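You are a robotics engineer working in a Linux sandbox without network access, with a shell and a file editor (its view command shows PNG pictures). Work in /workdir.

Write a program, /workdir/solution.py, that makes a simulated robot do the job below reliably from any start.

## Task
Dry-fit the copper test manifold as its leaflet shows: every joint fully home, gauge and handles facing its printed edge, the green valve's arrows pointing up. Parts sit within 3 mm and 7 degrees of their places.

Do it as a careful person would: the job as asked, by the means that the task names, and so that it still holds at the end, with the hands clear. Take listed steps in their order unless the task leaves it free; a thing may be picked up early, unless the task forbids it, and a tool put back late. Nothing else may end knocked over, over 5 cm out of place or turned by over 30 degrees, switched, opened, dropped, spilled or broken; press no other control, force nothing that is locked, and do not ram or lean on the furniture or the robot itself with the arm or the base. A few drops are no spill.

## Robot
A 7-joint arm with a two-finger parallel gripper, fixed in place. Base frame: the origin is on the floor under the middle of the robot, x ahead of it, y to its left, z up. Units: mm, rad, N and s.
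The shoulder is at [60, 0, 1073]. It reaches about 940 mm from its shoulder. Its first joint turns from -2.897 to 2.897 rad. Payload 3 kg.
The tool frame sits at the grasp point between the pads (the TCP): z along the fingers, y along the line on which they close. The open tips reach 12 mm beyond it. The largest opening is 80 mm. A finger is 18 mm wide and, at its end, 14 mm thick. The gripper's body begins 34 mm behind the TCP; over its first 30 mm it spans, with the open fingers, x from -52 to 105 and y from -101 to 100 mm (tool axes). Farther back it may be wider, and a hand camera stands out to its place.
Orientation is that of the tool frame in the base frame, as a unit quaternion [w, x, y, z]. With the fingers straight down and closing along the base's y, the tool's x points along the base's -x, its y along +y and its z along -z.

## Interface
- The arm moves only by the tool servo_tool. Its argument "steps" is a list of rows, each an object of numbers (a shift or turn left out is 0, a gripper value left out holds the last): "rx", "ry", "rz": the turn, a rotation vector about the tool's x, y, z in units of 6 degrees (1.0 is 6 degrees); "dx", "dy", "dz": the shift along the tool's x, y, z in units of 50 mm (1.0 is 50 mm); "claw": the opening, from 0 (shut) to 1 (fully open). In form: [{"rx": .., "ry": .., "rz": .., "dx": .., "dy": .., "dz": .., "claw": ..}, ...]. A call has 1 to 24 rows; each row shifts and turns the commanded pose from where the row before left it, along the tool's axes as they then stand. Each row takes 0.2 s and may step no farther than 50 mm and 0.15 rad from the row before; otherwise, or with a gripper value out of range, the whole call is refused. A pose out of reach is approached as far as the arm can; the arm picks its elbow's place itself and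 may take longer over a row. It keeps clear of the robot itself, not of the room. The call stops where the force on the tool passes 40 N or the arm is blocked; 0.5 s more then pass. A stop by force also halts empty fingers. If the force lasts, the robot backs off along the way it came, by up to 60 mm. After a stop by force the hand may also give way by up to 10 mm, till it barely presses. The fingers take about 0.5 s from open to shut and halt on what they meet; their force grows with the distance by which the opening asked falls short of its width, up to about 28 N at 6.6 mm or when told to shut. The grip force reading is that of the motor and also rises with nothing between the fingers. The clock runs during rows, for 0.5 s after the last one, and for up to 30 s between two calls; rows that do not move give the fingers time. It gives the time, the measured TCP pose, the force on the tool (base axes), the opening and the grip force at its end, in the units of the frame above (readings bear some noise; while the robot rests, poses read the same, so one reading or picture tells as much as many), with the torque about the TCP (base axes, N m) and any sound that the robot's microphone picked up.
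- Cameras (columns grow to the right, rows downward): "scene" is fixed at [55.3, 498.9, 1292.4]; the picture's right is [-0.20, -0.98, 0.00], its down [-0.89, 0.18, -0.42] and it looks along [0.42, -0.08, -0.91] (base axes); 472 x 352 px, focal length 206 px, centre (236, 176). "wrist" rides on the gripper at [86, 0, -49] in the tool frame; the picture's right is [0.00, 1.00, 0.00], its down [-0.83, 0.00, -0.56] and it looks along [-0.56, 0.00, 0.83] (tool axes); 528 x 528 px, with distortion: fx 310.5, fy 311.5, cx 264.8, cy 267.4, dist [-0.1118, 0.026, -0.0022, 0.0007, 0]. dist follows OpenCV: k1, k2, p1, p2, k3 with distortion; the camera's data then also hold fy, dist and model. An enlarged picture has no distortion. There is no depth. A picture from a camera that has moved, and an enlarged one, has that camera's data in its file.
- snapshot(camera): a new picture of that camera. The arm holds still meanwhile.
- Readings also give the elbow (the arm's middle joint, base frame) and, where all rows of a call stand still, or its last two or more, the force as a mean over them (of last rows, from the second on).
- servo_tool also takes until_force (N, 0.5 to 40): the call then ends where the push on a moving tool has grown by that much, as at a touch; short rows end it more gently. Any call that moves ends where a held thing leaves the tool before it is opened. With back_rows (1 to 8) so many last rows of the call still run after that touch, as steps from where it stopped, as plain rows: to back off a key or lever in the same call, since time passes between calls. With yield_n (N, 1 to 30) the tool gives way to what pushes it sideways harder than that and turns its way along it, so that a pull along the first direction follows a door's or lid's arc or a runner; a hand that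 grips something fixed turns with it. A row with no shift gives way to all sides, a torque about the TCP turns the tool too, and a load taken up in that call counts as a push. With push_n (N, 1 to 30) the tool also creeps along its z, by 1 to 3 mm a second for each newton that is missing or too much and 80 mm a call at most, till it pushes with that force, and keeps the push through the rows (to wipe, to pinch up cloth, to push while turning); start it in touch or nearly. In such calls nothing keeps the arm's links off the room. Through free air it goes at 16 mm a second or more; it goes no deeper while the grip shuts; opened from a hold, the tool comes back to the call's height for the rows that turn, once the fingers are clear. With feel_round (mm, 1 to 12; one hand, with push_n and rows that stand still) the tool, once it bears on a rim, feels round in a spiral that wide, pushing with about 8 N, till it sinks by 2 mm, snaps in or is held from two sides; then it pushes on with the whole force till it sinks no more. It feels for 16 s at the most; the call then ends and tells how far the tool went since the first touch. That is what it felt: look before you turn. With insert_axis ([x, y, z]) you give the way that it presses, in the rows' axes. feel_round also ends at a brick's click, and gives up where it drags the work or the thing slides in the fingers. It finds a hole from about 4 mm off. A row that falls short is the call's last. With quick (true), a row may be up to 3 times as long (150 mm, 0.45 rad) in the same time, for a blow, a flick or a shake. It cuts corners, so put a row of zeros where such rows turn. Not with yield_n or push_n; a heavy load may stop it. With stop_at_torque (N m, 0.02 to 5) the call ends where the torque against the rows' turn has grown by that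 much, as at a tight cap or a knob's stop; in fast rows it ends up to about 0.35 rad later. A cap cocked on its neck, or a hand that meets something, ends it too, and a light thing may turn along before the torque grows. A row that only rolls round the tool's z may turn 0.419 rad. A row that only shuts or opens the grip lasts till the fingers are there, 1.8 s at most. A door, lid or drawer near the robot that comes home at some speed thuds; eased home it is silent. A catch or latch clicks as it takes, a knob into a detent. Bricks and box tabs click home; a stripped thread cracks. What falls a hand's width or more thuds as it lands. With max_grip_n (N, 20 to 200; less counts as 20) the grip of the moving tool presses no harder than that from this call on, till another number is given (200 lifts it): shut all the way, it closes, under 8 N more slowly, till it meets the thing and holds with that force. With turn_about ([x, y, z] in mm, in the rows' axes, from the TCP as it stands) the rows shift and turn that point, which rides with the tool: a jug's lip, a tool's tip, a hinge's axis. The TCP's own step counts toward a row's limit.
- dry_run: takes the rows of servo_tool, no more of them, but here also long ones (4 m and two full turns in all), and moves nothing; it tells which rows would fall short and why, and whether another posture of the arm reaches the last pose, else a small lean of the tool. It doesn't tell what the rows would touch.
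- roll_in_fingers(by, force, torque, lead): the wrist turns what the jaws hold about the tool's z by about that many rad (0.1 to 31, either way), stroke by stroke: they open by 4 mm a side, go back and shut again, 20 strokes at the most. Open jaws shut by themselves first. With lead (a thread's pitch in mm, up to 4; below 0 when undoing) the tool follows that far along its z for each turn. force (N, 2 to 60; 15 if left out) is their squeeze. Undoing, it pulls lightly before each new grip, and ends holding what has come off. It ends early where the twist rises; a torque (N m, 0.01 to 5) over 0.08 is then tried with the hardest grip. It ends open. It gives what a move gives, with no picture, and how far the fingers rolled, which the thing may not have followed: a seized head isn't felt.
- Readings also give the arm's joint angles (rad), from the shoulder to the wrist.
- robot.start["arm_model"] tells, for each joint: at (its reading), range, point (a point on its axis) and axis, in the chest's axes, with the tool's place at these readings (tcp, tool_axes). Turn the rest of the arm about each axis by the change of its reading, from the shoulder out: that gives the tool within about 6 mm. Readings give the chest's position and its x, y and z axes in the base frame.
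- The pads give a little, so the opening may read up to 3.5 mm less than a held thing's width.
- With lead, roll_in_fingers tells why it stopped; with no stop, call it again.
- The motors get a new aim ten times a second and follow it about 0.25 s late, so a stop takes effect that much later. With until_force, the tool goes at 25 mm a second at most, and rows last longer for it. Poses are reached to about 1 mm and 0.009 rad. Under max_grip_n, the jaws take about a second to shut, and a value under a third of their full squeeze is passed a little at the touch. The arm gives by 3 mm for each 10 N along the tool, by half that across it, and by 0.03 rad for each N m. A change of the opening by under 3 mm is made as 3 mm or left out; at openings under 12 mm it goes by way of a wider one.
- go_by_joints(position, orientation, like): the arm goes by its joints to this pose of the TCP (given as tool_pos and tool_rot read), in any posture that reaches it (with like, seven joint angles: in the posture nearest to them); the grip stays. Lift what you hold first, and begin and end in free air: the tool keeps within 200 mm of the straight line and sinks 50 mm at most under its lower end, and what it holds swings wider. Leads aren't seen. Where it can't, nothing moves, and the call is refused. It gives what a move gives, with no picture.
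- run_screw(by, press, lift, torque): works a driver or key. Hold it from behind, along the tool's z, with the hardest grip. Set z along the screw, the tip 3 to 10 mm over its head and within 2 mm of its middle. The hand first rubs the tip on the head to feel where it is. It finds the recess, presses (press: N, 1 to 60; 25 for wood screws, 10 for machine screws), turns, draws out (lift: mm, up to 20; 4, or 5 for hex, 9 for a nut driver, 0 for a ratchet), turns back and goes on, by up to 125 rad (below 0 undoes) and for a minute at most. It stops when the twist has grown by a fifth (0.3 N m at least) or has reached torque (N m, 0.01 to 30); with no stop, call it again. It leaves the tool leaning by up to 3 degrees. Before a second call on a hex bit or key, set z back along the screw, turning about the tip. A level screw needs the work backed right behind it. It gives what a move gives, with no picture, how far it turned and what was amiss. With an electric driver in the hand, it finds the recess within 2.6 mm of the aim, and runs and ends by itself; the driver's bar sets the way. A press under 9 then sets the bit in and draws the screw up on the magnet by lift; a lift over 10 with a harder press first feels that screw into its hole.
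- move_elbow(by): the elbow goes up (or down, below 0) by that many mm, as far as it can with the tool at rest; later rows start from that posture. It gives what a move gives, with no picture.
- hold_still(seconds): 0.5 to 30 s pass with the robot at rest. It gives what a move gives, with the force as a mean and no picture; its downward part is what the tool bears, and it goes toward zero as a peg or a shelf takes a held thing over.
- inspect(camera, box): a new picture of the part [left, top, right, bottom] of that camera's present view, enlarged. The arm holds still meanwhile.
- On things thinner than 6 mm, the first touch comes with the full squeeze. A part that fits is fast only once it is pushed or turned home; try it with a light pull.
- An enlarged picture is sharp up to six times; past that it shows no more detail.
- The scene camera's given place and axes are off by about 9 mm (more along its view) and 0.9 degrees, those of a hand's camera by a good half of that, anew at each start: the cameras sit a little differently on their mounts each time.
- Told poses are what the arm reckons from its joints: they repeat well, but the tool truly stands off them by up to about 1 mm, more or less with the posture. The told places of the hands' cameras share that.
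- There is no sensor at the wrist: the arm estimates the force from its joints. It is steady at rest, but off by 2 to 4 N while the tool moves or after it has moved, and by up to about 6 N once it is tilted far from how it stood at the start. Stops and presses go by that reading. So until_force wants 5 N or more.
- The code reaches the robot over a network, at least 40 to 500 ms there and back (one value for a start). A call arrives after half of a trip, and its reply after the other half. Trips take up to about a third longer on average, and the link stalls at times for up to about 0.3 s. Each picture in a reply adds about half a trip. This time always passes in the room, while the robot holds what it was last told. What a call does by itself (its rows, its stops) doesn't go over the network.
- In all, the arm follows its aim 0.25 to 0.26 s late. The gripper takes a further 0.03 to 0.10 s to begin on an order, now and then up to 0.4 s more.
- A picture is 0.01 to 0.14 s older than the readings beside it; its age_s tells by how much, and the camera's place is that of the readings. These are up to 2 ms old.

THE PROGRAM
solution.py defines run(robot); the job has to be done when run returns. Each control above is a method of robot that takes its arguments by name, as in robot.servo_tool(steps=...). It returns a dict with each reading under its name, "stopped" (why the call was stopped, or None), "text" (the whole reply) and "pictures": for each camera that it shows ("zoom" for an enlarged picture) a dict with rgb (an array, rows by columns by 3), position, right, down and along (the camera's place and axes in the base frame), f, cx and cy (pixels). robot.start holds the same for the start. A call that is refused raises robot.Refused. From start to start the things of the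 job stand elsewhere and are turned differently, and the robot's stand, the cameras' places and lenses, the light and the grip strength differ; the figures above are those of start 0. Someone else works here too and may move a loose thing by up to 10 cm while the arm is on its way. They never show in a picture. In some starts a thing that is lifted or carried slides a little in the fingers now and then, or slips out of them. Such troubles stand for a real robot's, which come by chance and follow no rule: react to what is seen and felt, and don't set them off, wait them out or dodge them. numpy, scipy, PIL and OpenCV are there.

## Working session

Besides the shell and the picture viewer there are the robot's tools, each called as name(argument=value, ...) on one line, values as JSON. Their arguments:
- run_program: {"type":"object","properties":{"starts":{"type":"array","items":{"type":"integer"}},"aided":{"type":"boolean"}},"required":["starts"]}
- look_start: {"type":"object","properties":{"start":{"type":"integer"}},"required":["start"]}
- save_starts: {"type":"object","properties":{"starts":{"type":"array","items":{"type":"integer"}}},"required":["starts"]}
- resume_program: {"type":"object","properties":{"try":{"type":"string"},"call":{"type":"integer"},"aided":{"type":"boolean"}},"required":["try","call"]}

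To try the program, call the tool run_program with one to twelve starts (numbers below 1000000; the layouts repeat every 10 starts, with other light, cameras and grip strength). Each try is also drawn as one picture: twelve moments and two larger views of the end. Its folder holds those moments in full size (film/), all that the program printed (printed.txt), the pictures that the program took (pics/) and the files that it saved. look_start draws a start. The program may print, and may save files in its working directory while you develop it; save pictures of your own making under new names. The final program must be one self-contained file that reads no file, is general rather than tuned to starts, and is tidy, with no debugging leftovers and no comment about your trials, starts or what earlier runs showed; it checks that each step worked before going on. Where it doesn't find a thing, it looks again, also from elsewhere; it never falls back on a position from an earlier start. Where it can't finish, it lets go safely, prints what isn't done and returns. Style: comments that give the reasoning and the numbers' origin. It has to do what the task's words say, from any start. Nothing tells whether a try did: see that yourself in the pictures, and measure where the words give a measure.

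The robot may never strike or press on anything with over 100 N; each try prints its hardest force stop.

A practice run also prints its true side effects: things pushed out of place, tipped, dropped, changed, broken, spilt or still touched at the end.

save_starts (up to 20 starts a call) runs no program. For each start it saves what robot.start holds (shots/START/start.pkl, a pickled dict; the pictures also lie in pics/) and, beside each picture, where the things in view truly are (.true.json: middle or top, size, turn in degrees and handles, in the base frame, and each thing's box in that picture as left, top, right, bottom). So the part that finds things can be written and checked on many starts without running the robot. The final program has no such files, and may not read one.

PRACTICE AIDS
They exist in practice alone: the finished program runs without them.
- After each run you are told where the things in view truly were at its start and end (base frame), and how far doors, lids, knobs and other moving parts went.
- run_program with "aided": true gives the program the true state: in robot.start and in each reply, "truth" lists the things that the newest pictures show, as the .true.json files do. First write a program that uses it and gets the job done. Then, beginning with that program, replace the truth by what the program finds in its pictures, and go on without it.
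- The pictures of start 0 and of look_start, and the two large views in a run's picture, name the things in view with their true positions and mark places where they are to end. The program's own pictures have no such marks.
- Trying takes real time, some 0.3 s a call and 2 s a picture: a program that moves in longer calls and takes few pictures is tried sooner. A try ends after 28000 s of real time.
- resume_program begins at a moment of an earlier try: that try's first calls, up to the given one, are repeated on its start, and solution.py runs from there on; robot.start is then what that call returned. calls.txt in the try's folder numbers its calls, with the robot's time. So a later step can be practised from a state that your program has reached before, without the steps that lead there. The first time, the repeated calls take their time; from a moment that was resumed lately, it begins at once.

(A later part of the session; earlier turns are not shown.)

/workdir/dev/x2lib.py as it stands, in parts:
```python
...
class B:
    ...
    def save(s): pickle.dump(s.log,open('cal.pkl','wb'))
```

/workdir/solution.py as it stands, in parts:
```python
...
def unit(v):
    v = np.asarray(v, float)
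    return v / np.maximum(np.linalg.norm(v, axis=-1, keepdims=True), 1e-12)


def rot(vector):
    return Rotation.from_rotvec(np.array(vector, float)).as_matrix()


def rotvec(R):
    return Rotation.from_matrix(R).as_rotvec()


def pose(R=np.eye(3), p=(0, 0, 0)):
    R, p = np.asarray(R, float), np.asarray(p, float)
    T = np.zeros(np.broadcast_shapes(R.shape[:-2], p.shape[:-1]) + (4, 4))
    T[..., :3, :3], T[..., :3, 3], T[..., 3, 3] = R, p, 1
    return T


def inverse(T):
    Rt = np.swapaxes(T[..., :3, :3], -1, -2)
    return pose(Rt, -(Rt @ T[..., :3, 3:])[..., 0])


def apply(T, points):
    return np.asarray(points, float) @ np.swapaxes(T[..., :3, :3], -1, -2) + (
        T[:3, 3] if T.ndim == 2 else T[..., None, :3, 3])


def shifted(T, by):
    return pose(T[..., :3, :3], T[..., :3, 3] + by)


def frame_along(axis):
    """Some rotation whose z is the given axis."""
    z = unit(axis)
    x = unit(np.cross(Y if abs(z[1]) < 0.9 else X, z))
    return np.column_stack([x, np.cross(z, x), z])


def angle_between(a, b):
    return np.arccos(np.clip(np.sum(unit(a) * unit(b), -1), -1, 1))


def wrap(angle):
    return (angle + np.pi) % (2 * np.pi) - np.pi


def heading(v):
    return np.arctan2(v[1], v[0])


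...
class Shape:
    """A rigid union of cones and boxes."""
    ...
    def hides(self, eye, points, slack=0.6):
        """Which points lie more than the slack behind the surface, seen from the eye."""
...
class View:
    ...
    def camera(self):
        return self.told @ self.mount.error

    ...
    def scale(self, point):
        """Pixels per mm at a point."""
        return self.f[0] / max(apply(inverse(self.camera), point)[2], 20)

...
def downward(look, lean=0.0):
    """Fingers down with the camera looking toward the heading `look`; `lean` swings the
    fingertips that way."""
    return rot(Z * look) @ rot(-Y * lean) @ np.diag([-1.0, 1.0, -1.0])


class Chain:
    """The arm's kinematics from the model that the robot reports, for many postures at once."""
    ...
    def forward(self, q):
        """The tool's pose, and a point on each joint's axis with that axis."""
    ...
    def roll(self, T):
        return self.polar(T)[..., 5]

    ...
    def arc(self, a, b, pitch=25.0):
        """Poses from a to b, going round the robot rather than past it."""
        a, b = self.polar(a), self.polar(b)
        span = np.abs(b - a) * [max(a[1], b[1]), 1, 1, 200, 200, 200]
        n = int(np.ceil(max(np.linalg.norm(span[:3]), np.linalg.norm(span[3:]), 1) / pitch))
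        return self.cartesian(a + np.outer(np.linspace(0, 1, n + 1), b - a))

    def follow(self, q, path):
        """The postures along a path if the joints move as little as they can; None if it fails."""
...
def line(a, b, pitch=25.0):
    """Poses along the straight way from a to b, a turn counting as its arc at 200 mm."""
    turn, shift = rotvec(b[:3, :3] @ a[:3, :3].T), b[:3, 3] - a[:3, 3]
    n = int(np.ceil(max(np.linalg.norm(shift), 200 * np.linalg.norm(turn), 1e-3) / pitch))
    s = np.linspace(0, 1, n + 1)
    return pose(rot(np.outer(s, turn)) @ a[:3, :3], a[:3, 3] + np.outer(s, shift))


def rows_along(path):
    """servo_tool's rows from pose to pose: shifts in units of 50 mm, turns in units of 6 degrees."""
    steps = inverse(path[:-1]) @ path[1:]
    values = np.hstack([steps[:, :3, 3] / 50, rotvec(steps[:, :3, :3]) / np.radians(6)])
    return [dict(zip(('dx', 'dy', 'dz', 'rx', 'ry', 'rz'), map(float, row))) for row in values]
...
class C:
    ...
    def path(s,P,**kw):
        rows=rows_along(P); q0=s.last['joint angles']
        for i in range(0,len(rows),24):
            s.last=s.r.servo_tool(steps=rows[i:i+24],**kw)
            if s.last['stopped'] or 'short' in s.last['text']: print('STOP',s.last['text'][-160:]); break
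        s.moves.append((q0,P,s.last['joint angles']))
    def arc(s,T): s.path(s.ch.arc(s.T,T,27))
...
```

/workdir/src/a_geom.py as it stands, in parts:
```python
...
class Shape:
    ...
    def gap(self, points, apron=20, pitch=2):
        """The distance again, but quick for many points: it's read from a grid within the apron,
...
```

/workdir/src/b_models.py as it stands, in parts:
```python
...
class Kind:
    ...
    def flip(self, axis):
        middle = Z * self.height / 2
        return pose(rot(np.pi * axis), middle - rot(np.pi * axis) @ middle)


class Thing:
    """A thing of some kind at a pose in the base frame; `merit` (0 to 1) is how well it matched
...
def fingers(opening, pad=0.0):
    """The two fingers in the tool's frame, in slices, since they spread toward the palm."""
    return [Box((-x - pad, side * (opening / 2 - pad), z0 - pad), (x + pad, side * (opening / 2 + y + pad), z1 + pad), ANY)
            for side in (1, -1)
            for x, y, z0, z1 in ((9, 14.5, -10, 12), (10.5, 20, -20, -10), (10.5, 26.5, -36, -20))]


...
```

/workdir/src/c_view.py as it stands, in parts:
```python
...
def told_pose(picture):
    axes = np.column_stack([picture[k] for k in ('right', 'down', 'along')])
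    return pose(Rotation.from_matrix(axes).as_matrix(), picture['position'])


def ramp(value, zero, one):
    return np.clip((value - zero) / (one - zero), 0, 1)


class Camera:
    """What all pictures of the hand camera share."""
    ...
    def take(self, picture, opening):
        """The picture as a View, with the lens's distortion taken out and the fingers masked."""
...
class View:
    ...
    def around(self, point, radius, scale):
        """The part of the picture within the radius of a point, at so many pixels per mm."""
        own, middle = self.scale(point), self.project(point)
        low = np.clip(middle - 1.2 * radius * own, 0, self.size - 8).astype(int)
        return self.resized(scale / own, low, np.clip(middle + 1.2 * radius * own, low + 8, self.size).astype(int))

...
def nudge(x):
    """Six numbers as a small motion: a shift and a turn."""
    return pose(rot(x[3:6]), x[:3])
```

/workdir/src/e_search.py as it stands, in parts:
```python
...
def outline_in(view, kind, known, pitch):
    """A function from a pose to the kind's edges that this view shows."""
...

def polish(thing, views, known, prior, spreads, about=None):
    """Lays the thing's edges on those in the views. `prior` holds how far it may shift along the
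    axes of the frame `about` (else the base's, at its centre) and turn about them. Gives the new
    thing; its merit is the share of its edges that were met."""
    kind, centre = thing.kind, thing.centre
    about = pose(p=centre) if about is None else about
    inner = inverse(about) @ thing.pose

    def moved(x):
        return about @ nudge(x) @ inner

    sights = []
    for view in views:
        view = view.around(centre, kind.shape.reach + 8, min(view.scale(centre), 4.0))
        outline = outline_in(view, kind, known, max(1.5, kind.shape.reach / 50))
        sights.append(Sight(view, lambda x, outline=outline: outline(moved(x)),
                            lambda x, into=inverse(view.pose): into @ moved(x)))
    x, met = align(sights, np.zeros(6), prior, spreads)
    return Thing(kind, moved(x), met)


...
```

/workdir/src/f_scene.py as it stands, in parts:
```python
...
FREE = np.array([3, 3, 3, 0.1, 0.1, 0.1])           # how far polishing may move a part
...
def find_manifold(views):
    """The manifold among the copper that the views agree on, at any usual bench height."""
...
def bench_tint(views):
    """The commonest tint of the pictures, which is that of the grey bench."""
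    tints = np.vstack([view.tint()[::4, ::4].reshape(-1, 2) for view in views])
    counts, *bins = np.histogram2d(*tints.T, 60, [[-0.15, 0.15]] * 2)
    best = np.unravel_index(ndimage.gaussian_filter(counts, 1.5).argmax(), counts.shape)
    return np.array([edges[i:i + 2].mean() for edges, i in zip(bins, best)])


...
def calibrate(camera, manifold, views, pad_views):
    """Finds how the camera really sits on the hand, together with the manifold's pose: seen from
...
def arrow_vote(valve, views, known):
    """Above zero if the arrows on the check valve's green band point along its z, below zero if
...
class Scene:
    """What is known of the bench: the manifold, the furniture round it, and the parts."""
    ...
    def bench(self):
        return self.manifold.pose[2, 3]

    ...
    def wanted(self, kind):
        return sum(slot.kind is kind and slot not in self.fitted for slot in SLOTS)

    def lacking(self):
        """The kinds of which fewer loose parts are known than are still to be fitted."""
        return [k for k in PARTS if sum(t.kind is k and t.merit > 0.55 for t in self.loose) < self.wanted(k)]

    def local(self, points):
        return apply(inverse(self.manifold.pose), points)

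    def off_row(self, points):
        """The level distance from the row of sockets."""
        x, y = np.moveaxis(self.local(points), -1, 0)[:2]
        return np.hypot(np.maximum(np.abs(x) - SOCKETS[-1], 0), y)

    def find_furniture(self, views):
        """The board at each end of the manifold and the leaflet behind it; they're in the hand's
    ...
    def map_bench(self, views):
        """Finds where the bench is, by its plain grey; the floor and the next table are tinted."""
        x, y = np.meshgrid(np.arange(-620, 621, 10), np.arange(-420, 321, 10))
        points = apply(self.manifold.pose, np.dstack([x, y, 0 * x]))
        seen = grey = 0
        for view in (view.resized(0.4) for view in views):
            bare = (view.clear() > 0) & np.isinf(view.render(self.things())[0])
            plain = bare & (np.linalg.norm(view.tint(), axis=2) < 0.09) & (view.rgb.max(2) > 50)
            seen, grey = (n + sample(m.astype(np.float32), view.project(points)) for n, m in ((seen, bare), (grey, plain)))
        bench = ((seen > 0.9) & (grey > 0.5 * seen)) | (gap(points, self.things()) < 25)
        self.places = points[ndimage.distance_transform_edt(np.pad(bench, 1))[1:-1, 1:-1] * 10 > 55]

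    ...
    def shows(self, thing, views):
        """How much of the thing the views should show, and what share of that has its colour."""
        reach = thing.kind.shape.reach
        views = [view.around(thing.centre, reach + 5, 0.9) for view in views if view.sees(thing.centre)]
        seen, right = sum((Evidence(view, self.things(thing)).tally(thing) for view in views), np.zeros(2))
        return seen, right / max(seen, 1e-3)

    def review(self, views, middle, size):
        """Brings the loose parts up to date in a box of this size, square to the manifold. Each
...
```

View /workdir/view/a.png

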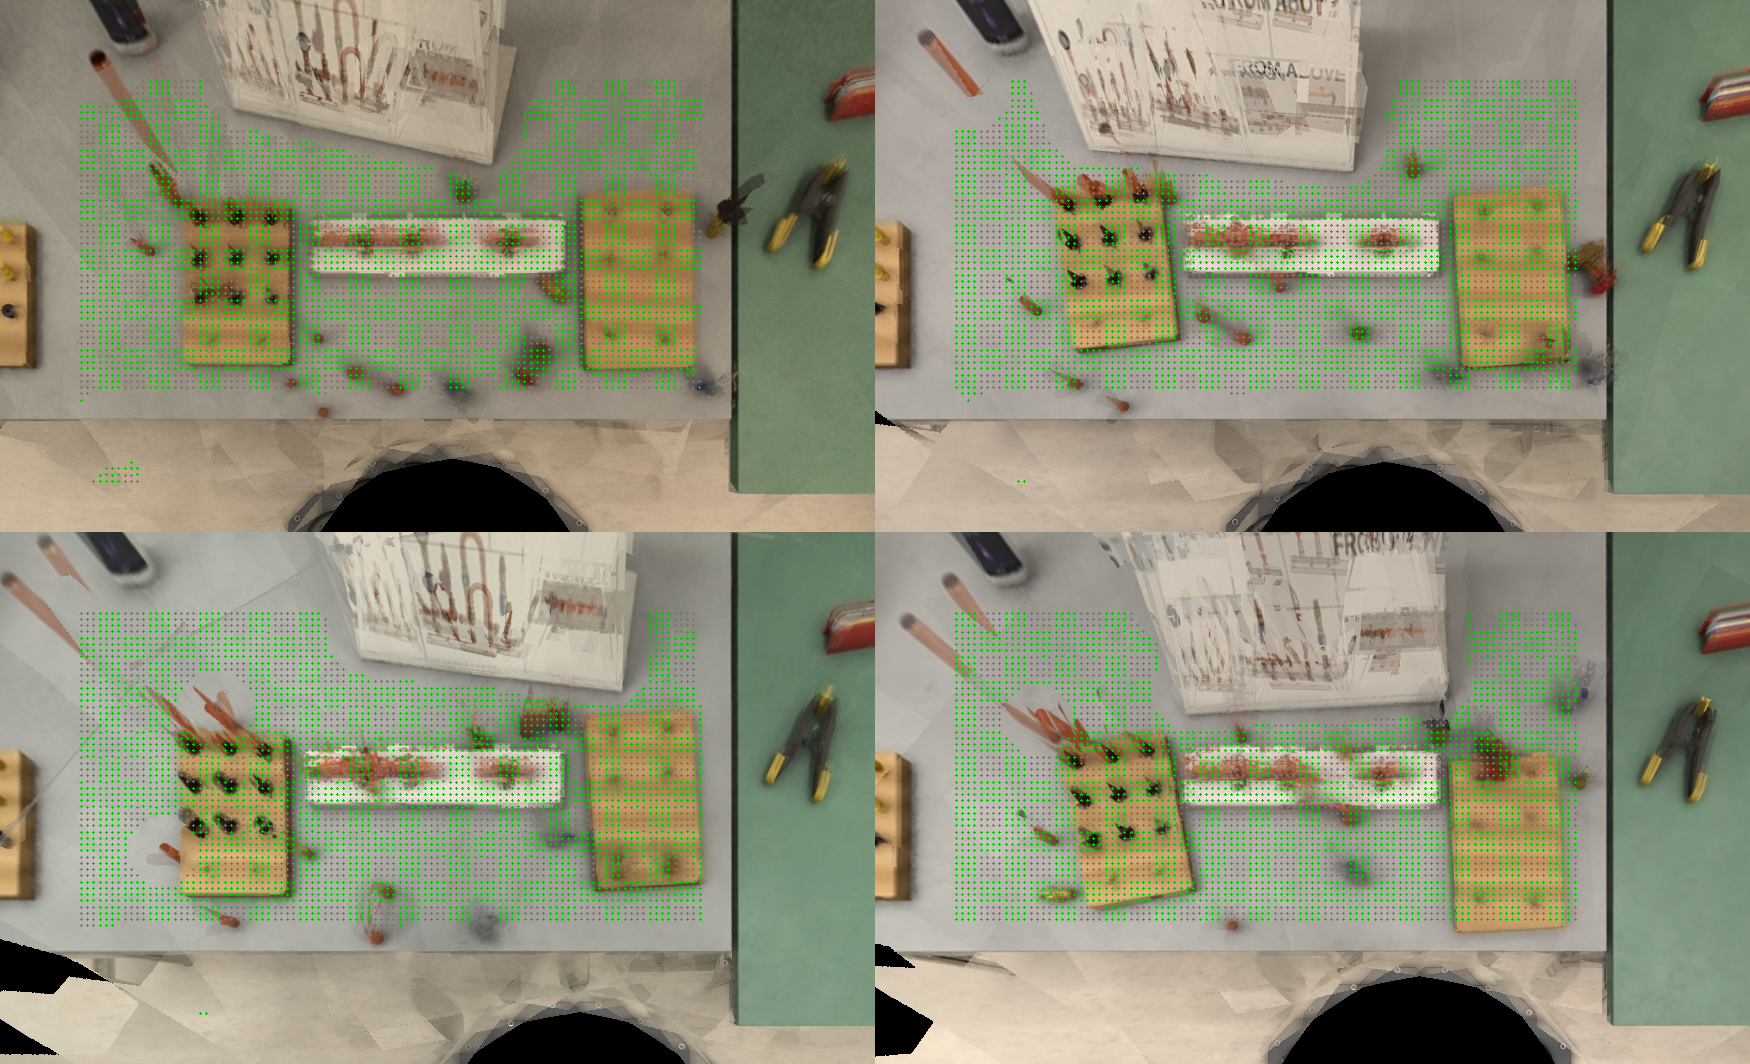

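```bash
cd /workdir && python - <<'E'
def sub(f,a,b):
    s=open(f).read(); assert s.count(a)==1,(f,a,s.count(a)); open(f,'w').write(s.replace(a,b))
f='src/f_scene.py'
sub(f,"axis=2) < 0.09)","axis=2) < 0.07)")
sub(f,'''        self.places = points[ndimage.distance_transform_edt(np.pad(bench, 1))[1:-1, 1:-1] * 10 > 55]''','''        regions, _ = ndimage.label(ndimage.distance_transform_edt(np.pad(bench, 1))[1:-1, 1:-1] * 10 > 55)
        self.places = points[(regions == regions[(x == 0) & (y == 0)]) & (y < 100)]''')
sub(f,"sum(t.kind is k and t.merit > 0.55 for t in self.loose)","sum(t.kind is k for t in self.loose)")
E
cat > src/g_plan.py <<'E'


# ----------------------------------------------------------------------------- planning

PALM_SHAPE = Shape(PALM)
PALM_POINTS = PALM_SHAPE.skin(11)
FINGER_POINTS = Shape(fingers(2)).skin(4.5)
PLAY = 13.0         # how much wider than a part the fingers open to go round it
STAND_OFF = 70.0    # from so far back along the fingers, the hand camera looks straight at a part


def hand_points(opening):
    """Points on the fingers at one opening or several."""
    return FINGER_POINTS + np.multiply.outer(np.asarray(opening) / 2 - 1, np.sign(FINGER_POINTS[:, 1:2]) * Y)


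class Grips:
    """All ways to hold one kind of part: tool poses in its frame, with widths, openings and costs."""

    def __init__(self, kind):
        columns = zip(*(self.on_site(kind, site) for site in kind.sites))
        self.poses, self.widths, self.costs = (np.concatenate(column) for column in columns)
        self.openings = np.minimum(self.widths + PLAY, 80)

    @staticmethod
    def on_site(kind, site):
        length, axis = np.linalg.norm(site.b - site.a), unit(site.b - site.a)
        if site.across is None:
            closings = rot(np.outer(np.arange(1 if kind.spins else 16) * np.pi / 8, axis)) @ frame_along(axis)[:, 0]
        else:
            closings = [site.across, -site.across]
        stops = site.a + np.outer(np.linspace(-3, length + 3, int(min(length, 60) / 4.5) + 3), axis)
        poses, costs = [], []
        for y in closings:
            for z in rot(np.outer(np.arange(32) * np.pi / 16, y)) @ frame_along(y)[:, 0]:
                # Only a part that may have to be turned over is ever held from below.
                if z[2] > 0.2 and kind is not CHECK:
                    continue
                # Stopping short of the middle lets the tips clear the bench beside a lying part.
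                aside = z - (z @ axis) * axis
                for short in (0, 3, 5.6, 8.2) if np.linalg.norm(aside) > 0.5 else (0,):
                    poses.append(pose(np.column_stack([np.cross(y, z), y, z]), stops - short * unit(aside)))
                    costs.append(np.full(len(stops), site.cost + 0.04 * short))
        poses, costs = np.concatenate(poses), np.concatenate(costs)

        # The pads span x from -8.3 to 8.3 and z from -5.6 to 10.1; their outer millimetre doesn't count.
        spine = apply(inverse(poses), np.linspace(site.a, site.b, int(length) + 1))
        touch = ((np.abs(spine[..., 0]) < 7.4) & (np.abs(spine[..., 2] - 2.25) < 6.9)).sum(1)
        poses, costs = poses[touch >= 6], (costs + 1.2 * ramp(touch, 14, 0))[touch >= 6]

        # Neither the closing fingers nor the palm may meet any other bit of the part.
        skin, free = kind.shape.skin(3), []
        for chunk in np.array_split(inverse(poses), len(poses) // 400 + 1):
            points = apply(chunk, skin)
            x, y, z = np.abs(points[..., 0]), np.abs(points[..., 1]), points[..., 2]
            outer = (site.width + PLAY) / 2 + np.where(z < -8, 29, 17)
            swept = (x < np.where(z < -8, 12.5, 10.5)) & (z < 13.5) & (y > site.width / 2 + 0.5) & (y < outer)
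            swept[z < -28] |= PALM_SHAPE.gap(points[z < -28]) < 4
            free.append(~swept.any(1))
        free = np.concatenate(free)
        return poses[free], np.full(free.sum(), float(site.width)), costs[free]


grips_of = lru_cache(None)(Grips)


def equivalents(kind, flips=True):
    """The turns that leave a part as it was."""
    spins = pose(rot(np.outer(np.arange(24 if kind.spins else 1) * np.pi / 12, Z)))
    return np.concatenate([spins @ flip for flip in kind.same[:2 if flips else 1]])


class Move:
    """A way to take a part to a goal: the grip (the tool's pose in the part's frame), the part's
    pose as it's taken and as it's put, and what that costs."""

    def __init__(self, part, grips, index, source, goal, cost):
        self.part, self.source, self.goal, self.cost = part, source, goal, cost
        self.grip, self.width, self.opening = grips.poses[index], grips.widths[index], grips.openings[index]


class Planner:
    """Chooses grips, viewpoints and ways that keep the arm clear of what the scene holds."""

    def __init__(self, chain):
        self.chain, self.bench = chain, -np.inf
        self.refused = []       # tool poses that the arm turned out not to reach

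    def slack(self, poses, points, things):
        """The room (mm) to spare at each tool pose, for the palm and for these points on the
        fingers and their load. The palm's points are coarser and it swings more, so it needs more."""
        tips, palm = apply(poses, points), apply(poses, PALM_POINTS)
        return np.min([np.minimum(gap(tips, things), tips[..., 2] - self.bench).min(1) - 1,
                       0.7 * (np.minimum(gap(palm, things, 30) - 3, palm[..., 2] - self.bench).min(1) - 4)], 0)

    def links_clear(self, postures, things):
        """Whether wrist and forearm, taken as balls, keep off the things and off the robot's column."""
        _, points, axes = self.chain.forward(postures)
        wrist, fore = points[:, 5], unit(points[:, 3] - points[:, 5])
        balls = np.stack([wrist, wrist + 65 * axes[:, 5], wrist - 65 * axes[:, 5], points[:, 6] - 120 * axes[:, 6]]
                         + [wrist + along * fore for along in (80, 160, 240)], 1)
        room = np.minimum(gap(balls, things, 75), balls[..., 2] - self.bench)
        column = np.clip(balls, self.chain.shoulder - 1e3 * Z, self.chain.shoulder + 80 * Z)
        return (room.min(1) > 62) & (np.linalg.norm(balls - column, axis=2)[:, :4].min(1) > 215)

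    def reach_costs(self, poses, things):
        """Little where the arm reaches a pose at ease, infinite where it can't."""
        postures, room = self.chain.postures(poses)
        fine = (room > 0.08) & self.links_clear(postures, things)
        for T in self.refused:
            fine &= np.abs(poses - T)[:, :3].dot([150, 150, 150, 1]).max(1) > 50
        return np.where(fine, 1.5 * ramp(room, 0.5, 0) ** 2, np.inf)

    def visit_costs(self, poses, openings, things):
        """The cost of bringing the open hand to each pose along its fingers."""
        costs = np.zeros(len(poses))
        for back, weight in ((0, 1.5), (STAND_OFF / 3, 0), (2 * STAND_OFF / 3, 0), (STAND_OFF, 0.5)):
            live = np.flatnonzero(np.isfinite(costs))
            if len(live):
                slack = self.slack(poses[live] @ pose(p=-back * Z), hand_points(openings[live]), things)
                costs[live] += np.where(slack > back / 15, weight * np.exp(-np.abs(slack) / 3.5), np.inf)
        live = np.flatnonzero(np.isfinite(costs))
        if len(live):
            both = np.concatenate([poses[live], poses[live] @ pose(p=-STAND_OFF * Z)])
            costs[live] += self.reach_costs(both, things).reshape(2, -1).max(0)
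        return costs

    def lean_costs(self, grips, places, weight):
        """For each grip and place of the part, a cost for the hand's lean; infinite if the hand
        would lie flat or reach into the bench, as its corners tell at a glance."""
        up = np.einsum('pj,gjk->gpk', places[:, 2], grips.poses)
        corners = np.vstack([box.corners for box in PALM[:4]])
        lowest = np.min([up[..., :3] @ corner for corner in corners], 0) - 4
        lowest = np.minimum(lowest, 12 * up[..., 2] - 9 * np.abs(up[..., 0]) - 1) + up[..., 3]
        lean = np.arccos(np.clip(-up[..., 2], -1, 1))
        return np.where((lean < 1.65) & (lowest > self.bench), weight * (lean / 0.8) ** 2, np.inf)

    def plan(self, part, goals, fees, at_source, at_goal, weight=1.0, limit=12.0):
        """The cheapest Move that takes the part to one of the goals, each with its fee, or None.
        Each grip's costs at both ends begin as lower bounds; the most promising are worked out
        in full until the best grip is a finished one."""
        grips = grips_of(part.kind)
        ends = [(part.pose @ equivalents(part.kind), at_source), (goals, at_goal)]
        costs = [self.lean_costs(grips, ends[0][0], 0.5), self.lean_costs(grips, goals, weight) + fees]
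        known = [np.isinf(cost) for cost in costs]
        while True:
            bound = grips.costs + costs[0].min(1) + costs[1].min(1)
            sure = [np.where(done, cost, np.inf) for cost, done in zip(costs, known)]
            total = grips.costs + sure[0].min(1) + sure[1].min(1)
            best = total.argmin()
            if total[best] < min(bound.min() + 0.5, limit):
                return Move(part, grips, best, *(end[0][cost[best].argmin()] for end, cost in zip(ends, sure)), total[best])
            if bound.min() >= limit:
                return None
            for (places, things), cost, done in zip(ends, costs, known):
                # What each grip would cost with this place, if the other end is at its best.
                hope = np.where(done, np.inf, cost + (bound - np.minimum(cost.min(1), 1e3))[:, None])
                order = np.argpartition(hope.ravel(), min(150, hope.size - 1))[:150]
                g, p = np.unravel_index(order[hope.ravel()[order] < min(total[best], limit)], hope.shape)
                cost[g, p] += self.visit_costs(places[p] @ grips.poses[g], grips.openings[g], things)
                done[g, p] = True
                bound = grips.costs + costs[0].min(1) + costs[1].min(1)

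    def viewpoints(self, camera, target, distances, pitches, things, lowest=0.0):
        """Tool poses from which the camera looks at the target, the directions of those looks,
        and their costs."""
        radial = heading(target - self.chain.shoulder)
        tilt = np.arcsin(camera.in_tool[2, 2])      # how far it looks down when the fingers do
        poses, costs = [], []
        for turn in np.arange(12) * np.pi / 6:
            for pitch in np.radians(pitches):
                R = downward(radial + turn, tilt - pitch)
                for k, distance in enumerate(distances):
                    eye = target - distance * R @ camera.in_tool[:3, 2]
                    poses.append(pose(R, eye - R @ camera.in_tool[:3, 3]))
                    costs.append(0.4 * k)
        poses, costs = np.array(poses), np.array(costs)
        fine = (self.slack(poses, hand_points(80), things) > 18) & (poses[:, 2, 3] > lowest)
        poses, costs = poses[fine], costs[fine]
        if len(poses):
            costs = costs + self.reach_costs(poses, things)
        poses, costs = poses[np.isfinite(costs)], costs[np.isfinite(costs)]
        return poses, poses[:, :3, :3] @ camera.in_tool[:3, 2], costs

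    def ways(self, start, goal, points, things, ceiling):
        """Ways from start to goal that are clear for the hand and its load, the lowest first: up,
        across and down, each leg as a list of poses."""
        ends = self.slack(np.array([start, goal]), points, things)
        direct = self.chain.arc(start, goal)
        if self.slack(direct, points, things).min() > (12 if len(direct) > 3 else min(ends.min() - 1, 12)):
            yield [direct]
        low = max(start[2, 3], goal[2, 3])
        for height in np.arange(low, max(ceiling, low + 1), 22):
            a, b = self.raised(start, height), self.raised(goal, height)
            legs = [line(start, a), self.chain.arc(a, b), line(b, goal)]
            needs = [min(ends[0] - 2, 0), 12, min(ends[1] - 2, 0)]
            if all(self.slack(legs[i], points, things).min() > needs[i] for i in (1, 0, 2)):
                yield legs

    def raised(self, T, height):
        """The pose lifted to a height; at the edge of the arm's reach it's also drawn inward."""
        out = (T[:3, 3] - self.chain.shoulder) * [1, 1, 0]
        lift = max(height - T[2, 3], 0)
        inward = np.clip(np.linalg.norm(out) - 700, 0, 0.6 * max(lift - 80, 0))
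        return shifted(T, lift * Z - inward * unit(out))
E
cat > src/h_arm.py <<'E'


# ----------------------------------------------------------------------------- moving

class Mishap(Exception):
    """A step went otherwise than planned; the job looks afresh and tries again."""


class Dropped(Mishap):
    """The fingers are empty when they shouldn't be."""


class Arm:
    """The robot's calls, with a check of each reply."""

    def __init__(self, robot):
        self.robot, self.now = robot, robot.start
        self.chain = Chain(robot.start)
        self.planner = Planner(self.chain)
        self.lens = robot.start['pictures']['wrist']
        self.camera = Camera(inverse(self.tool) @ told_pose(self.lens))
        self.held = None    # the part between the fingers, posed in the tool's frame
        self.ceiling = self.chain.shoulder[2]       # a height at which the hand clears everything

    @property
    def tool(self):
        w, x, y, z = self.now['tool_rot']
        return pose(Rotation.from_quat([x, y, z, w]).as_matrix(), self.now['tool_pos'])

    @property
    def opening(self):
        return self.now['grip_width']

    @property
    def load(self):
        """The held part in the base frame."""
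        return Thing(self.held.kind, self.tool @ self.held.pose)

    def call(self, control, **arguments):
        before = self.opening
        try:
            self.now = control(**arguments)
        except self.robot.Refused as refusal:
            raise Mishap(f'the robot refused a move ({refusal})') from None
        trace(self, arguments)  # dev
        if self.held and (self.opening < min(before - 7, 6) or 'left the tool' in self.now['text']):
            raise Dropped(f'the {self.held.kind.name} slipped out of the fingers')

    def servo(self, rows, **options):
        self.call(self.robot.servo_tool, steps=rows, **options)

    def feel(self, path, force):
        """Goes along a path till the push has grown by the force; True if it has."""
        rows = rows_along(path)
        for first in range(0, len(rows), 24):
            self.servo(rows[first:first + 24], **({'until_force': force} if force else {}))
            if self.now['stopped']:
                return True
            if 'out of reach' in self.now['text']:
                self.planner.refused.append(path[-1])
                raise Mishap('the arm fell short of a pose')
        return False

    def glide(self, path):
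        """Goes along a path that should be free."""
        if self.feel(path, None):
            raise Mishap(f"the arm was stopped on its way ({self.now['stopped']})")

    def shift(self, by):
        self.glide(line(self.tool, shifted(self.tool, by)))

    def settle(self, goal):
        """Takes out what is left between the tool and a pose close by."""
        self.glide(line(self.tool, goal, 12))

    def open(self, width):
        self.held = None
        self.servo([{'claw': min(width / 80, 1.0)}, {}])

    def shut(self):
        self.servo([{'claw': 0.0}, {}, {}, {}])

    def outline(self):
        """Points on the fingers and on what they hold."""
        points = hand_points(self.opening)
        return points if self.held is None else np.vstack([points, self.held.skin(5)])

    def go(self, goal, things, then=None):
        """Takes the tool to a goal by the lowest clear way, in a posture from which it can go on
        to the pose `then`. Rows let the elbow drift toward the joints' ends; where that would
        cramp the arm, it goes high over everything by its joints, into a fresh posture."""
        planner, start, points = self.planner, self.tool, self.outline()
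        onward = [] if then is None else [line(goal, then)]
        ease = min(self.chain.postures(np.array([goal, goal if then is None else then]))[1].min() - 0.1, 0.25)
        ceiling = self.ceiling + (self.held.kind.height if self.held else 0)
        cramped = []
        for _, legs in zip(range(4), planner.ways(start, goal, points, things, ceiling)):
            postures = self.chain.follow(self.now['joint angles'], np.concatenate(legs + onward))
            if postures is None or not planner.links_clear(postures[1:], things).all():
                continue
            room = self.chain.room(postures)
            if room.min() > min(0.05, room[0] - 0.01):
                cramped.append(legs)
                if self.held or (room[-1] > ease and abs(postures[-1, 2]) < 0.9):
                    return self.travel(legs)
        a, b = planner.raised(start, ceiling), planner.raised(goal, ceiling)
        up, down = line(start, a), line(b, goal)
        like, room = self.chain.postures(b[None])
        if (room[0] > 0.03 and self.chain.follow(like[0], np.concatenate([down] + onward)) is not None
                and all(planner.slack(leg, points, things).min() > min(planner.slack(end[None], points, things)[0] - 2, 0)
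                        for leg, end in ((up, start), (down, goal)))):
            self.travel([up])
            x, y, z, w = Rotation.from_matrix(b[:3, :3]).as_quat()
            self.call(self.robot.go_by_joints, position=b[:3, 3].tolist(), orientation=[w, x, y, z], like=like[0].tolist())
            return self.travel([down])
        if cramped:
            return self.travel(cramped[0])
        planner.refused.append(goal if then is None else then)
        raise Mishap('no clear way was found for the hand')

    def travel(self, legs):
        """One call for each leg, since the arm cuts the corners within a call."""
        for leg in legs:
            if np.abs(leg[-1] - self.tool)[:3].dot([100, 100, 100, 1]).max() > 1.5:
                self.glide(np.concatenate([self.tool[None], leg[1:]]))

    def picture(self, point=None, radius=None):
        """The hand camera's whole view, or the part of it within a radius of a point."""
        if point is None:
            return self.camera.take(self.robot.snapshot(camera='wrist')['pictures']['wrist'], self.opening)
        x, y, depth = apply(inverse(self.tool @ self.camera.in_tool @ self.camera.error), point)
        size, focal = len(self.lens['rgb']), self.lens['f']
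        half = np.clip(focal * radius / depth, size / 12, size / 2)     # it's sharp up to six times
        middle = np.clip([self.lens['cx'] + focal * x / depth, self.lens['cy'] + focal * y / depth], half, size - half)
        box = [int(round(edge)) for edge in (*(middle - half), *(middle + half))]
        return self.camera.take(self.robot.inspect(camera='wrist', box=box)['pictures']['zoom'], self.opening)
E
cat > src/i_job.py <<'E'


# ----------------------------------------------------------------------------- the job

HOVER = 13.0        # a part waits so far over its joint; the camera then still sees the rim below it
ASIDE = 130.0       # a part put down keeps so far from the sockets, out of the hand's way there


class Job:
    def __init__(self, robot):
        self.arm = Arm(robot)
        self.planner, self.scene = self.arm.planner, None

    def things(self, *without):
        return self.scene.things(*without) if self.scene else []

    # ---- looking

    def tour(self, target, count, distances, pitches, radius=None, subject=None, lowest=0.0):
        """Pictures of a target from so many directions, as different as the arm can make them
        and, if there is a subject, with as little as possible in front of it."""
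        arm, things = self.arm, self.things()
        poses, looks, costs = self.planner.viewpoints(arm.camera, target, distances, pitches, things, lowest)
        if subject is not None:
            probes = apply(subject.pose, subject.kind.probes[:16])
            near = [t for t in self.things(subject) if t.distance(target[None])[0] < 200]
            for i, eye in enumerate(apply(poses, arm.camera.in_tool[None, :3, 3])[:, 0]):
                hidden = [t.kind.shape.hides(apply(inverse(t.pose), eye), apply(inverse(t.pose), probes), 3) for t in near]
                costs[i] += 2.5 * np.any(hidden, 0).mean()
        views = []
        while len(views) < count and np.isfinite(costs).any():
            swing = np.abs(arm.chain.roll(poses) - arm.chain.roll(arm.tool))
            best = np.argmin(costs + 0.12 * swing)
            try:
                arm.go(poses[best], things)
            except Mishap as mishap:
                log('view', mishap)  # dev
                costs[best] = np.inf
                continue
            views.append(arm.picture(None if radius is None else target, radius))
            costs += 3 * ramp(angle_between(looks, looks[best]), 1.1, 0)
        return views

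    def overview(self, target, count):
        """Whole pictures from above everything on the bench."""
        return self.tour(target, count, (400, 460), (55, 68, 82), lowest=self.scene.bench + 295)

    def get_bearings(self):
        """Finds the manifold, calibrates the camera on it and surveys the bench."""
        arm, shoulder = self.arm, self.arm.chain.shoulder
        arm.shift(Z * max(arm.ceiling - 30 - arm.tool[2, 3], 1))
        pads = []
        for opening, box in ((24, [165, 320, 365, 520]), (80, [90, 178, 440, 528])):
            arm.open(opening)
            pads.append(arm.camera.take(arm.robot.inspect(camera='wrist', box=box)['pictures']['zoom'], arm.opening))
        views, manifold = [], None
        for azimuths in ((60, 22, -16), (-55, 3, 41, 100), (-95, 140)):
            for azimuth in np.radians(azimuths):
                place = shoulder + rot(Z * azimuth) @ (430, 0, 10)
                arm.go(pose(downward(azimuth, -0.15), place), [])
                views.append(arm.picture())
            arm.camera.cast = arm.camera.cast + bench_tint(views)
            manifold = find_manifold(views)
            if manifold:
                break
        else:
            raise Mishap('the manifold was not found')
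        scene = self.scene = Scene(manifold)
        self.planner.bench = scene.bench
        for x in (400, 190, -30, -240, -440):
            views += self.overview(apply(manifold.pose, (x, -30, 30)), 3)
        arm.camera.cast = arm.camera.cast + bench_tint(views)
        scene.manifold = calibrate(arm.camera, manifold, views, pads)
        self.planner.bench, arm.ceiling = scene.bench, scene.bench + 340
        scene.find_furniture(views)
        scene.review(views, apply(scene.manifold.pose, (-40, -40, 55)), (1100, 560, 100))
        scene.map_bench(views)
        report(self)  # dev

    def search_near(self, point):
        """Looks over the bench round a point for parts that have been moved or have fallen."""
        middle = np.append(point[:2], self.scene.bench + 30)
        found = self.scene.review(self.overview(middle, 4), middle + 40 * Z, (520, 520, 130))
        log('search_near', [(t.kind.name, self.scene.local(t.centre).round(), round(t.merit, 2)) for t in found])  # dev

    def search_all(self, kind):
        """Looks over the bench again, bit by bit and from closer by, till a part of this kind shows."""
        scene = self.scene
        for x, y in [(x, 20) for x in (-100, 130, -330, 350, -530)] + [(x, -170) for x in (-420, -140, 140, 400)] + [(560, 0)]:
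            middle = apply(scene.manifold.pose, (x, y, 35))
            views = self.tour(middle, 4, (300, 380), (45, 65, 85))
            if any(part.kind is kind for part in scene.review(views, middle + 40 * Z, (360, 420, 140))):
                return
        raise Lost(f'no {kind.name} can be found')

    def examine(self, part):
        """Looks closely at a part and its neighbours. Gives the part as it's found afresh, and
        the views; it may also turn out to be another kind, or to be gone."""
        scene, middle = self.scene, part.centre
        views = self.tour(middle, 2, (240, 320), (38, 52, 70), 70 + part.kind.shape.reach, part)
        scene.loose.remove(part)
        found = scene.review(views, middle, (150, 150, 70 + 2 * part.kind.shape.reach))
        log('examine', part.kind.name, scene.local(middle), [(t.kind.name, scene.local(t.centre).round(1), round(t.merit, 2), t.note) for t in found])  # dev
        same = [t for t in found if t.kind is part.kind]
        if not same:
            self.search_near(middle)
            raise Mishap(f'the {part.kind.name} is not where it was seen')
        part = min(same, key=lambda t: np.linalg.norm(t.centre - middle))
        if part.kind is CHECK and arrow_vote(part, views, self.things(part)) < 0:
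            part.pose = part.pose @ CHECK.flip(X)
        return part, views

    # ---- choosing

    def slot_pose(self, slot):
        return self.scene.manifold.pose @ slot.pose

    def spots(self, part, things):
        """A few free places on the bench, near the part and out of the way, with a fee for each."""
        places = self.scene.places[self.scene.off_row(self.scene.places) > ASIDE]
        free = np.minimum(gap(places + 18 * Z, things, 100), 100)
        radius = np.linalg.norm((places - self.arm.chain.shoulder)[:, :2], axis=1)
        fees = (100 - free) / 40 + np.linalg.norm(places - part.centre, axis=1) / 500 + np.abs(radius - 560) / 400
        fees[free < part.kind.shape.reach + 8] = np.inf
        chosen = []
        while len(chosen) < 5 and np.isfinite(fees).any():
            chosen.append((places[fees.argmin()], fees.min()))
            fees[np.linalg.norm(places - chosen[-1][0], axis=1) < 90] = np.inf
        return chosen

    def plan_aside(self, part, things, lying=False):
        """A Move that stands the part on a free spot, or lays it there."""
        spots, kind = self.spots(part, things), part.kind
        if not spots:
            return None
        rests = [rot(X * np.pi / 2), rot(-X * np.pi / 2)] if lying else [kind.standing]
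        if lying and kind.spins:
            rests = [rests[0] @ rot(Z * k * np.pi / 2) for k in range(4)]
        goals, fees = [], []
        for rest in rests:
            points = kind.shape.skin(3) @ rest.T
            foot = np.append((rest @ kind.shape.centre)[:2] * lying, points[:, 2].min())
            for turn in rot(np.outer(np.arange(12) * np.pi / 6, Z)):
                goals += [pose(turn @ rest, place - turn @ foot) for place, _ in spots]
                fees += [fee - spots[0][1] for _, fee in spots]
        return self.planner.plan(part, np.array(goals), np.array(fees), things, things, weight=0.5)

    def plan_fit(self, part, slot, things, limit=12.0):
        goals = self.slot_pose(slot) @ equivalents(part.kind, flips=False)
        return self.planner.plan(part, goals, 0, things, things, limit=limit)

    def candidates(self, kind):
        """The loose parts of a kind: good matches first, and of those the one nearest the sockets."""
        parts = [part for part in self.scene.loose if part.kind is kind]
        return sorted(parts, key=lambda part: self.scene.off_row(part.centre) + 3000 * max(0.7 - part.merit, 0))

    def clear_the_way(self, slot, chosen):
        """Puts aside a part that the hand would no longer get at once this slot is filled."""
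        ghost = Thing(slot.kind, self.slot_pose(slot))
        for part in self.scene.loose:
            if part is chosen or ghost.distance(part.centre[None])[0] > 150 or part.merit < 0.45:
                continue
            if self.scene.wanted(part.kind) > (part.kind is slot.kind):
                things = self.things(part, chosen)
                later = self.plan_aside(part, things + [ghost])
                if later is None or later.cost > 2.5:
                    now = self.plan_aside(part, things + [chosen])
                    log('way', part.kind.name, later and later.cost, now and now.cost)  # dev
                    if now and (later is None or later.cost > now.cost + 1):
                        return part

    # ---- handling

    def pick(self, move, views):
        """Takes the part, after a last look from just before it."""
        arm, scene, part = self.arm, self.scene, move.part
        goal = move.source @ move.grip
        arm.go(goal @ pose(p=-STAND_OFF * Z), self.things(), then=goal)
        view = arm.picture(part.centre, part.kind.shape.reach + 15)
        seen = polish(Thing(part.kind, move.source), views + [view], self.things(part), FREE, (1.5, 0.7))
        in_sight, right = scene.shows(part, [view])
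        alone = polish(seen, [view], self.things(part), FREE / 10, (0.7,))
        log('pick', (seen.centre - part.centre), np.degrees(rotvec(seen.pose[:3, :3] @ move.source[:3, :3].T)), seen.merit, alone.merit, in_sight, right)  # dev
        if alone.merit < 0.3 or (in_sight > 0.3 and right < 0.4):
            raise Mishap(f'the {part.kind.name} has been moved')
        goal = seen.pose @ move.grip
        arm.open(move.opening)
        near = goal @ pose(p=-32 * Z)
        arm.settle(near)
        if arm.feel(line(arm.tool, goal, 5), 8) and np.linalg.norm((arm.tool - goal)[:3, 3]) > 3:
            self.withdraw()
            raise Mishap(f'the fingers met something on the way to the {part.kind.name}')
        arm.shut()
        log('grip', arm.opening, move.width, (inverse(goal) @ arm.tool)[:3, 3])  # dev
        # The pads give, so the opening reads up to 3.5 mm less; a hexagon may be held by its flats.
        if not -5.5 < arm.opening - move.width < 2.5:
            self.withdraw(move.opening)
            raise Mishap(f'the fingers did not close on the {part.kind.name} as planned')
        scene.loose.remove(part)
        arm.held = Thing(part.kind, inverse(arm.tool) @ seen.pose)
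        arm.held.pose[1, 3] = inverse(move.grip)[1, 3]      # the pads have centred it
        arm.shift(Z * (JOINT + 10))

    def withdraw(self, opening=None):
        """Lets go, and backs off along the fingers."""
        arm = self.arm
        if opening is not None:
            arm.open(opening)
        arm.glide(line(arm.tool, arm.tool @ pose(p=-STAND_OFF * Z), 12))
        arm.open(80)

    def check_load(self, view):
        """Measures how the part sits in the hand. The pads hold it square to themselves, but it
        may have slid or swivelled between them."""
        arm = self.arm
        tight = polish(arm.load, [view], [], [1, 0.4, 1, 0.015, 0.02, 0.02], (1.5, 0.8, 0.4), arm.tool)
        best = tight
        starts = [nudge(np.array([x, 0, z, 0, turn, 0])) for x, z, turn in
                  ((0, 0, 0), (0, 5, 0), (0, 0, 0.15), (0, 0, -0.15), (4, 0, 0), (-4, 0, 0))]
        for start in starts[:1 if tight.merit > 0.6 else None]:
            slid = polish(Thing(tight.kind, arm.tool @ start @ arm.held.pose), [view], [],
                          [4, 0.4, 6, 0.015, 0.12, 0.06], (4, 2, 1, 0.4), arm.tool)
            if slid.merit > max(best.merit, tight.merit + 0.06):
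                best = slid
        held = inverse(arm.tool) @ best.pose
        change = held @ inverse(arm.held.pose)
        log('load', change[:3, 3], np.degrees(rotvec(change[:3, :3])), tight.merit, best.merit)  # dev
        arm.held = Thing(best.kind, held, best.merit)

    def carry(self, goal, height):
        """Carries the load to so high over a pose of the part."""
        grip = inverse(self.arm.held.pose)
        self.arm.go(shifted(goal, Z * height) @ grip, self.things(), then=goal @ grip)

    def put_down(self, move):
        """Sets the load down on the bench, by touch."""
        arm, kind = self.arm, move.part.kind
        self.carry(move.goal, 25)
        self.check_load(arm.picture(arm.load.centre, kind.shape.reach + 10))
        goal = move.goal @ inverse(arm.held.pose)
        arm.settle(shifted(goal, Z * 8))
        touched = arm.feel(line(arm.tool, shifted(goal, -Z * 4), 1.5), 5)
        log('put', touched, (arm.tool - goal)[:3, 3])  # dev
        self.scene.loose.append(arm.load)
        self.withdraw(move.opening)

    def joint_pose(self, slot, goal, views):
        """The goal moved onto the joint as the views show it; a stack may lean a little."""
        if not slot.below:
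            plate = polish(self.scene.manifold, views, [self.arm.load], [1, 1, 1e-3, 1e-5, 1e-5, 1e-5], (1.5, 0.7),
                           close_to=goal[:3, 3])
            return shifted(goal, (plate.pose - self.scene.manifold.pose)[:3, 3])
        mouths = []
        for below in slot.below:
            part = self.scene.fitted[below]
            seen = polish(part, views, self.things(part) + [self.arm.load], [1.5, 1.5, 1e-3, 0.005, 0.005, 0.02], (2, 1, 0.5))
            mouths.append(apply(seen.pose, Z * (part.kind.height - JOINT / 2)))
            log('joint', (seen.centre - part.centre), seen.merit)  # dev
        turn = np.eye(3)
        if len(mouths) == 2:
            turn = rot(Z * wrap(heading(mouths[1] - mouths[0]) - heading(self.scene.manifold.pose[:3, 0])))
        return pose(turn @ goal[:3, :3], np.append(np.mean(mouths, 0)[:2], goal[2, 3]))

    def push_home(self, goal):
        """Lowers the load into its joint by touch. Gives how far it stays above the goal."""
        arm = self.arm

        def proud():
            return arm.load.pose[2, 3] - goal[2, 3]

        grip = inverse(arm.held.pose)
        arm.settle(shifted(goal, Z * (JOINT + 3)) @ grip)
        arm.feel(line(arm.tool, shifted(goal, -Z * 2) @ grip, 2), 7)
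        log('touch', proud(), arm.now['force'])  # dev
        down = {'insert_axis': (-Z @ arm.tool[:3, :3]).tolist()}
        if proud() > JOINT - 6:
            arm.servo([{}, {}], push_n=12, feel_round=5, **down)
            log('round', proud(), arm.now['force'], arm.now['text'][-200:])  # dev
        if proud() < JOINT - 4:
            arm.feel(line(arm.tool, shifted(arm.tool, -Z * (max(proud(), 0) + 7)), 1), 16)
            log('push', proud(), arm.now['force'], (arm.load.pose - goal)[:2, 3])  # dev
        return proud()

    def insert(self, move, slot):
        """Carries the load over its joint, lines it up by sight and pushes it home."""
        arm, kind = self.arm, slot.kind
        goal = move.goal
        self.carry(goal, JOINT + HOVER + 15)
        for _ in range(4):
            for _ in range(3):
                ends = np.array([arm.tool[:3, 3], arm.load.pose[:3, 3], goal[:3, 3]])
                middle = (ends[0] + ends[2]) / 2
                view = arm.picture(middle, np.linalg.norm(ends - middle, axis=1).max() + (30 if kind is BEND else 5))
                self.check_load(view)
                goal = self.joint_pose(slot, move.goal, [view])
                hover = shifted(goal, Z * (JOINT + HOVER)) @ inverse(arm.held.pose)
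                off = np.abs(hover - arm.tool)[:3].dot([30, 30, 30, 1]).max()
                arm.settle(hover)
                if off < 5:
                    break
            if self.push_home(goal) < 2.5:
                self.scene.fitted[slot] = Thing(kind, goal)
                return self.withdraw(move.opening)
            arm.shift(Z * max(goal[2, 3] + JOINT + HOVER - arm.load.pose[2, 3], 1))
        raise Mishap(f'{slot.name} would not go home')

    def verify(self, slot):
        """Looks at a fitted part from the side, where its height shows. Gives its faults: how far
        it stands above its place (mm) and how far it's turned (rad)."""
        scene, part = self.scene, self.scene.fitted[slot]
        views = self.tour(part.centre, 2, (230, 320), (25, 40), part.kind.shape.reach + 20, part)
        seen = polish(part, views, self.things(part), [2, 2, 4, 0.03, 0.03, 0.1], (3, 1.5, 0.7))
        _, right = scene.shows(seen, views)
        fault = inverse(self.slot_pose(slot)) @ seen.pose
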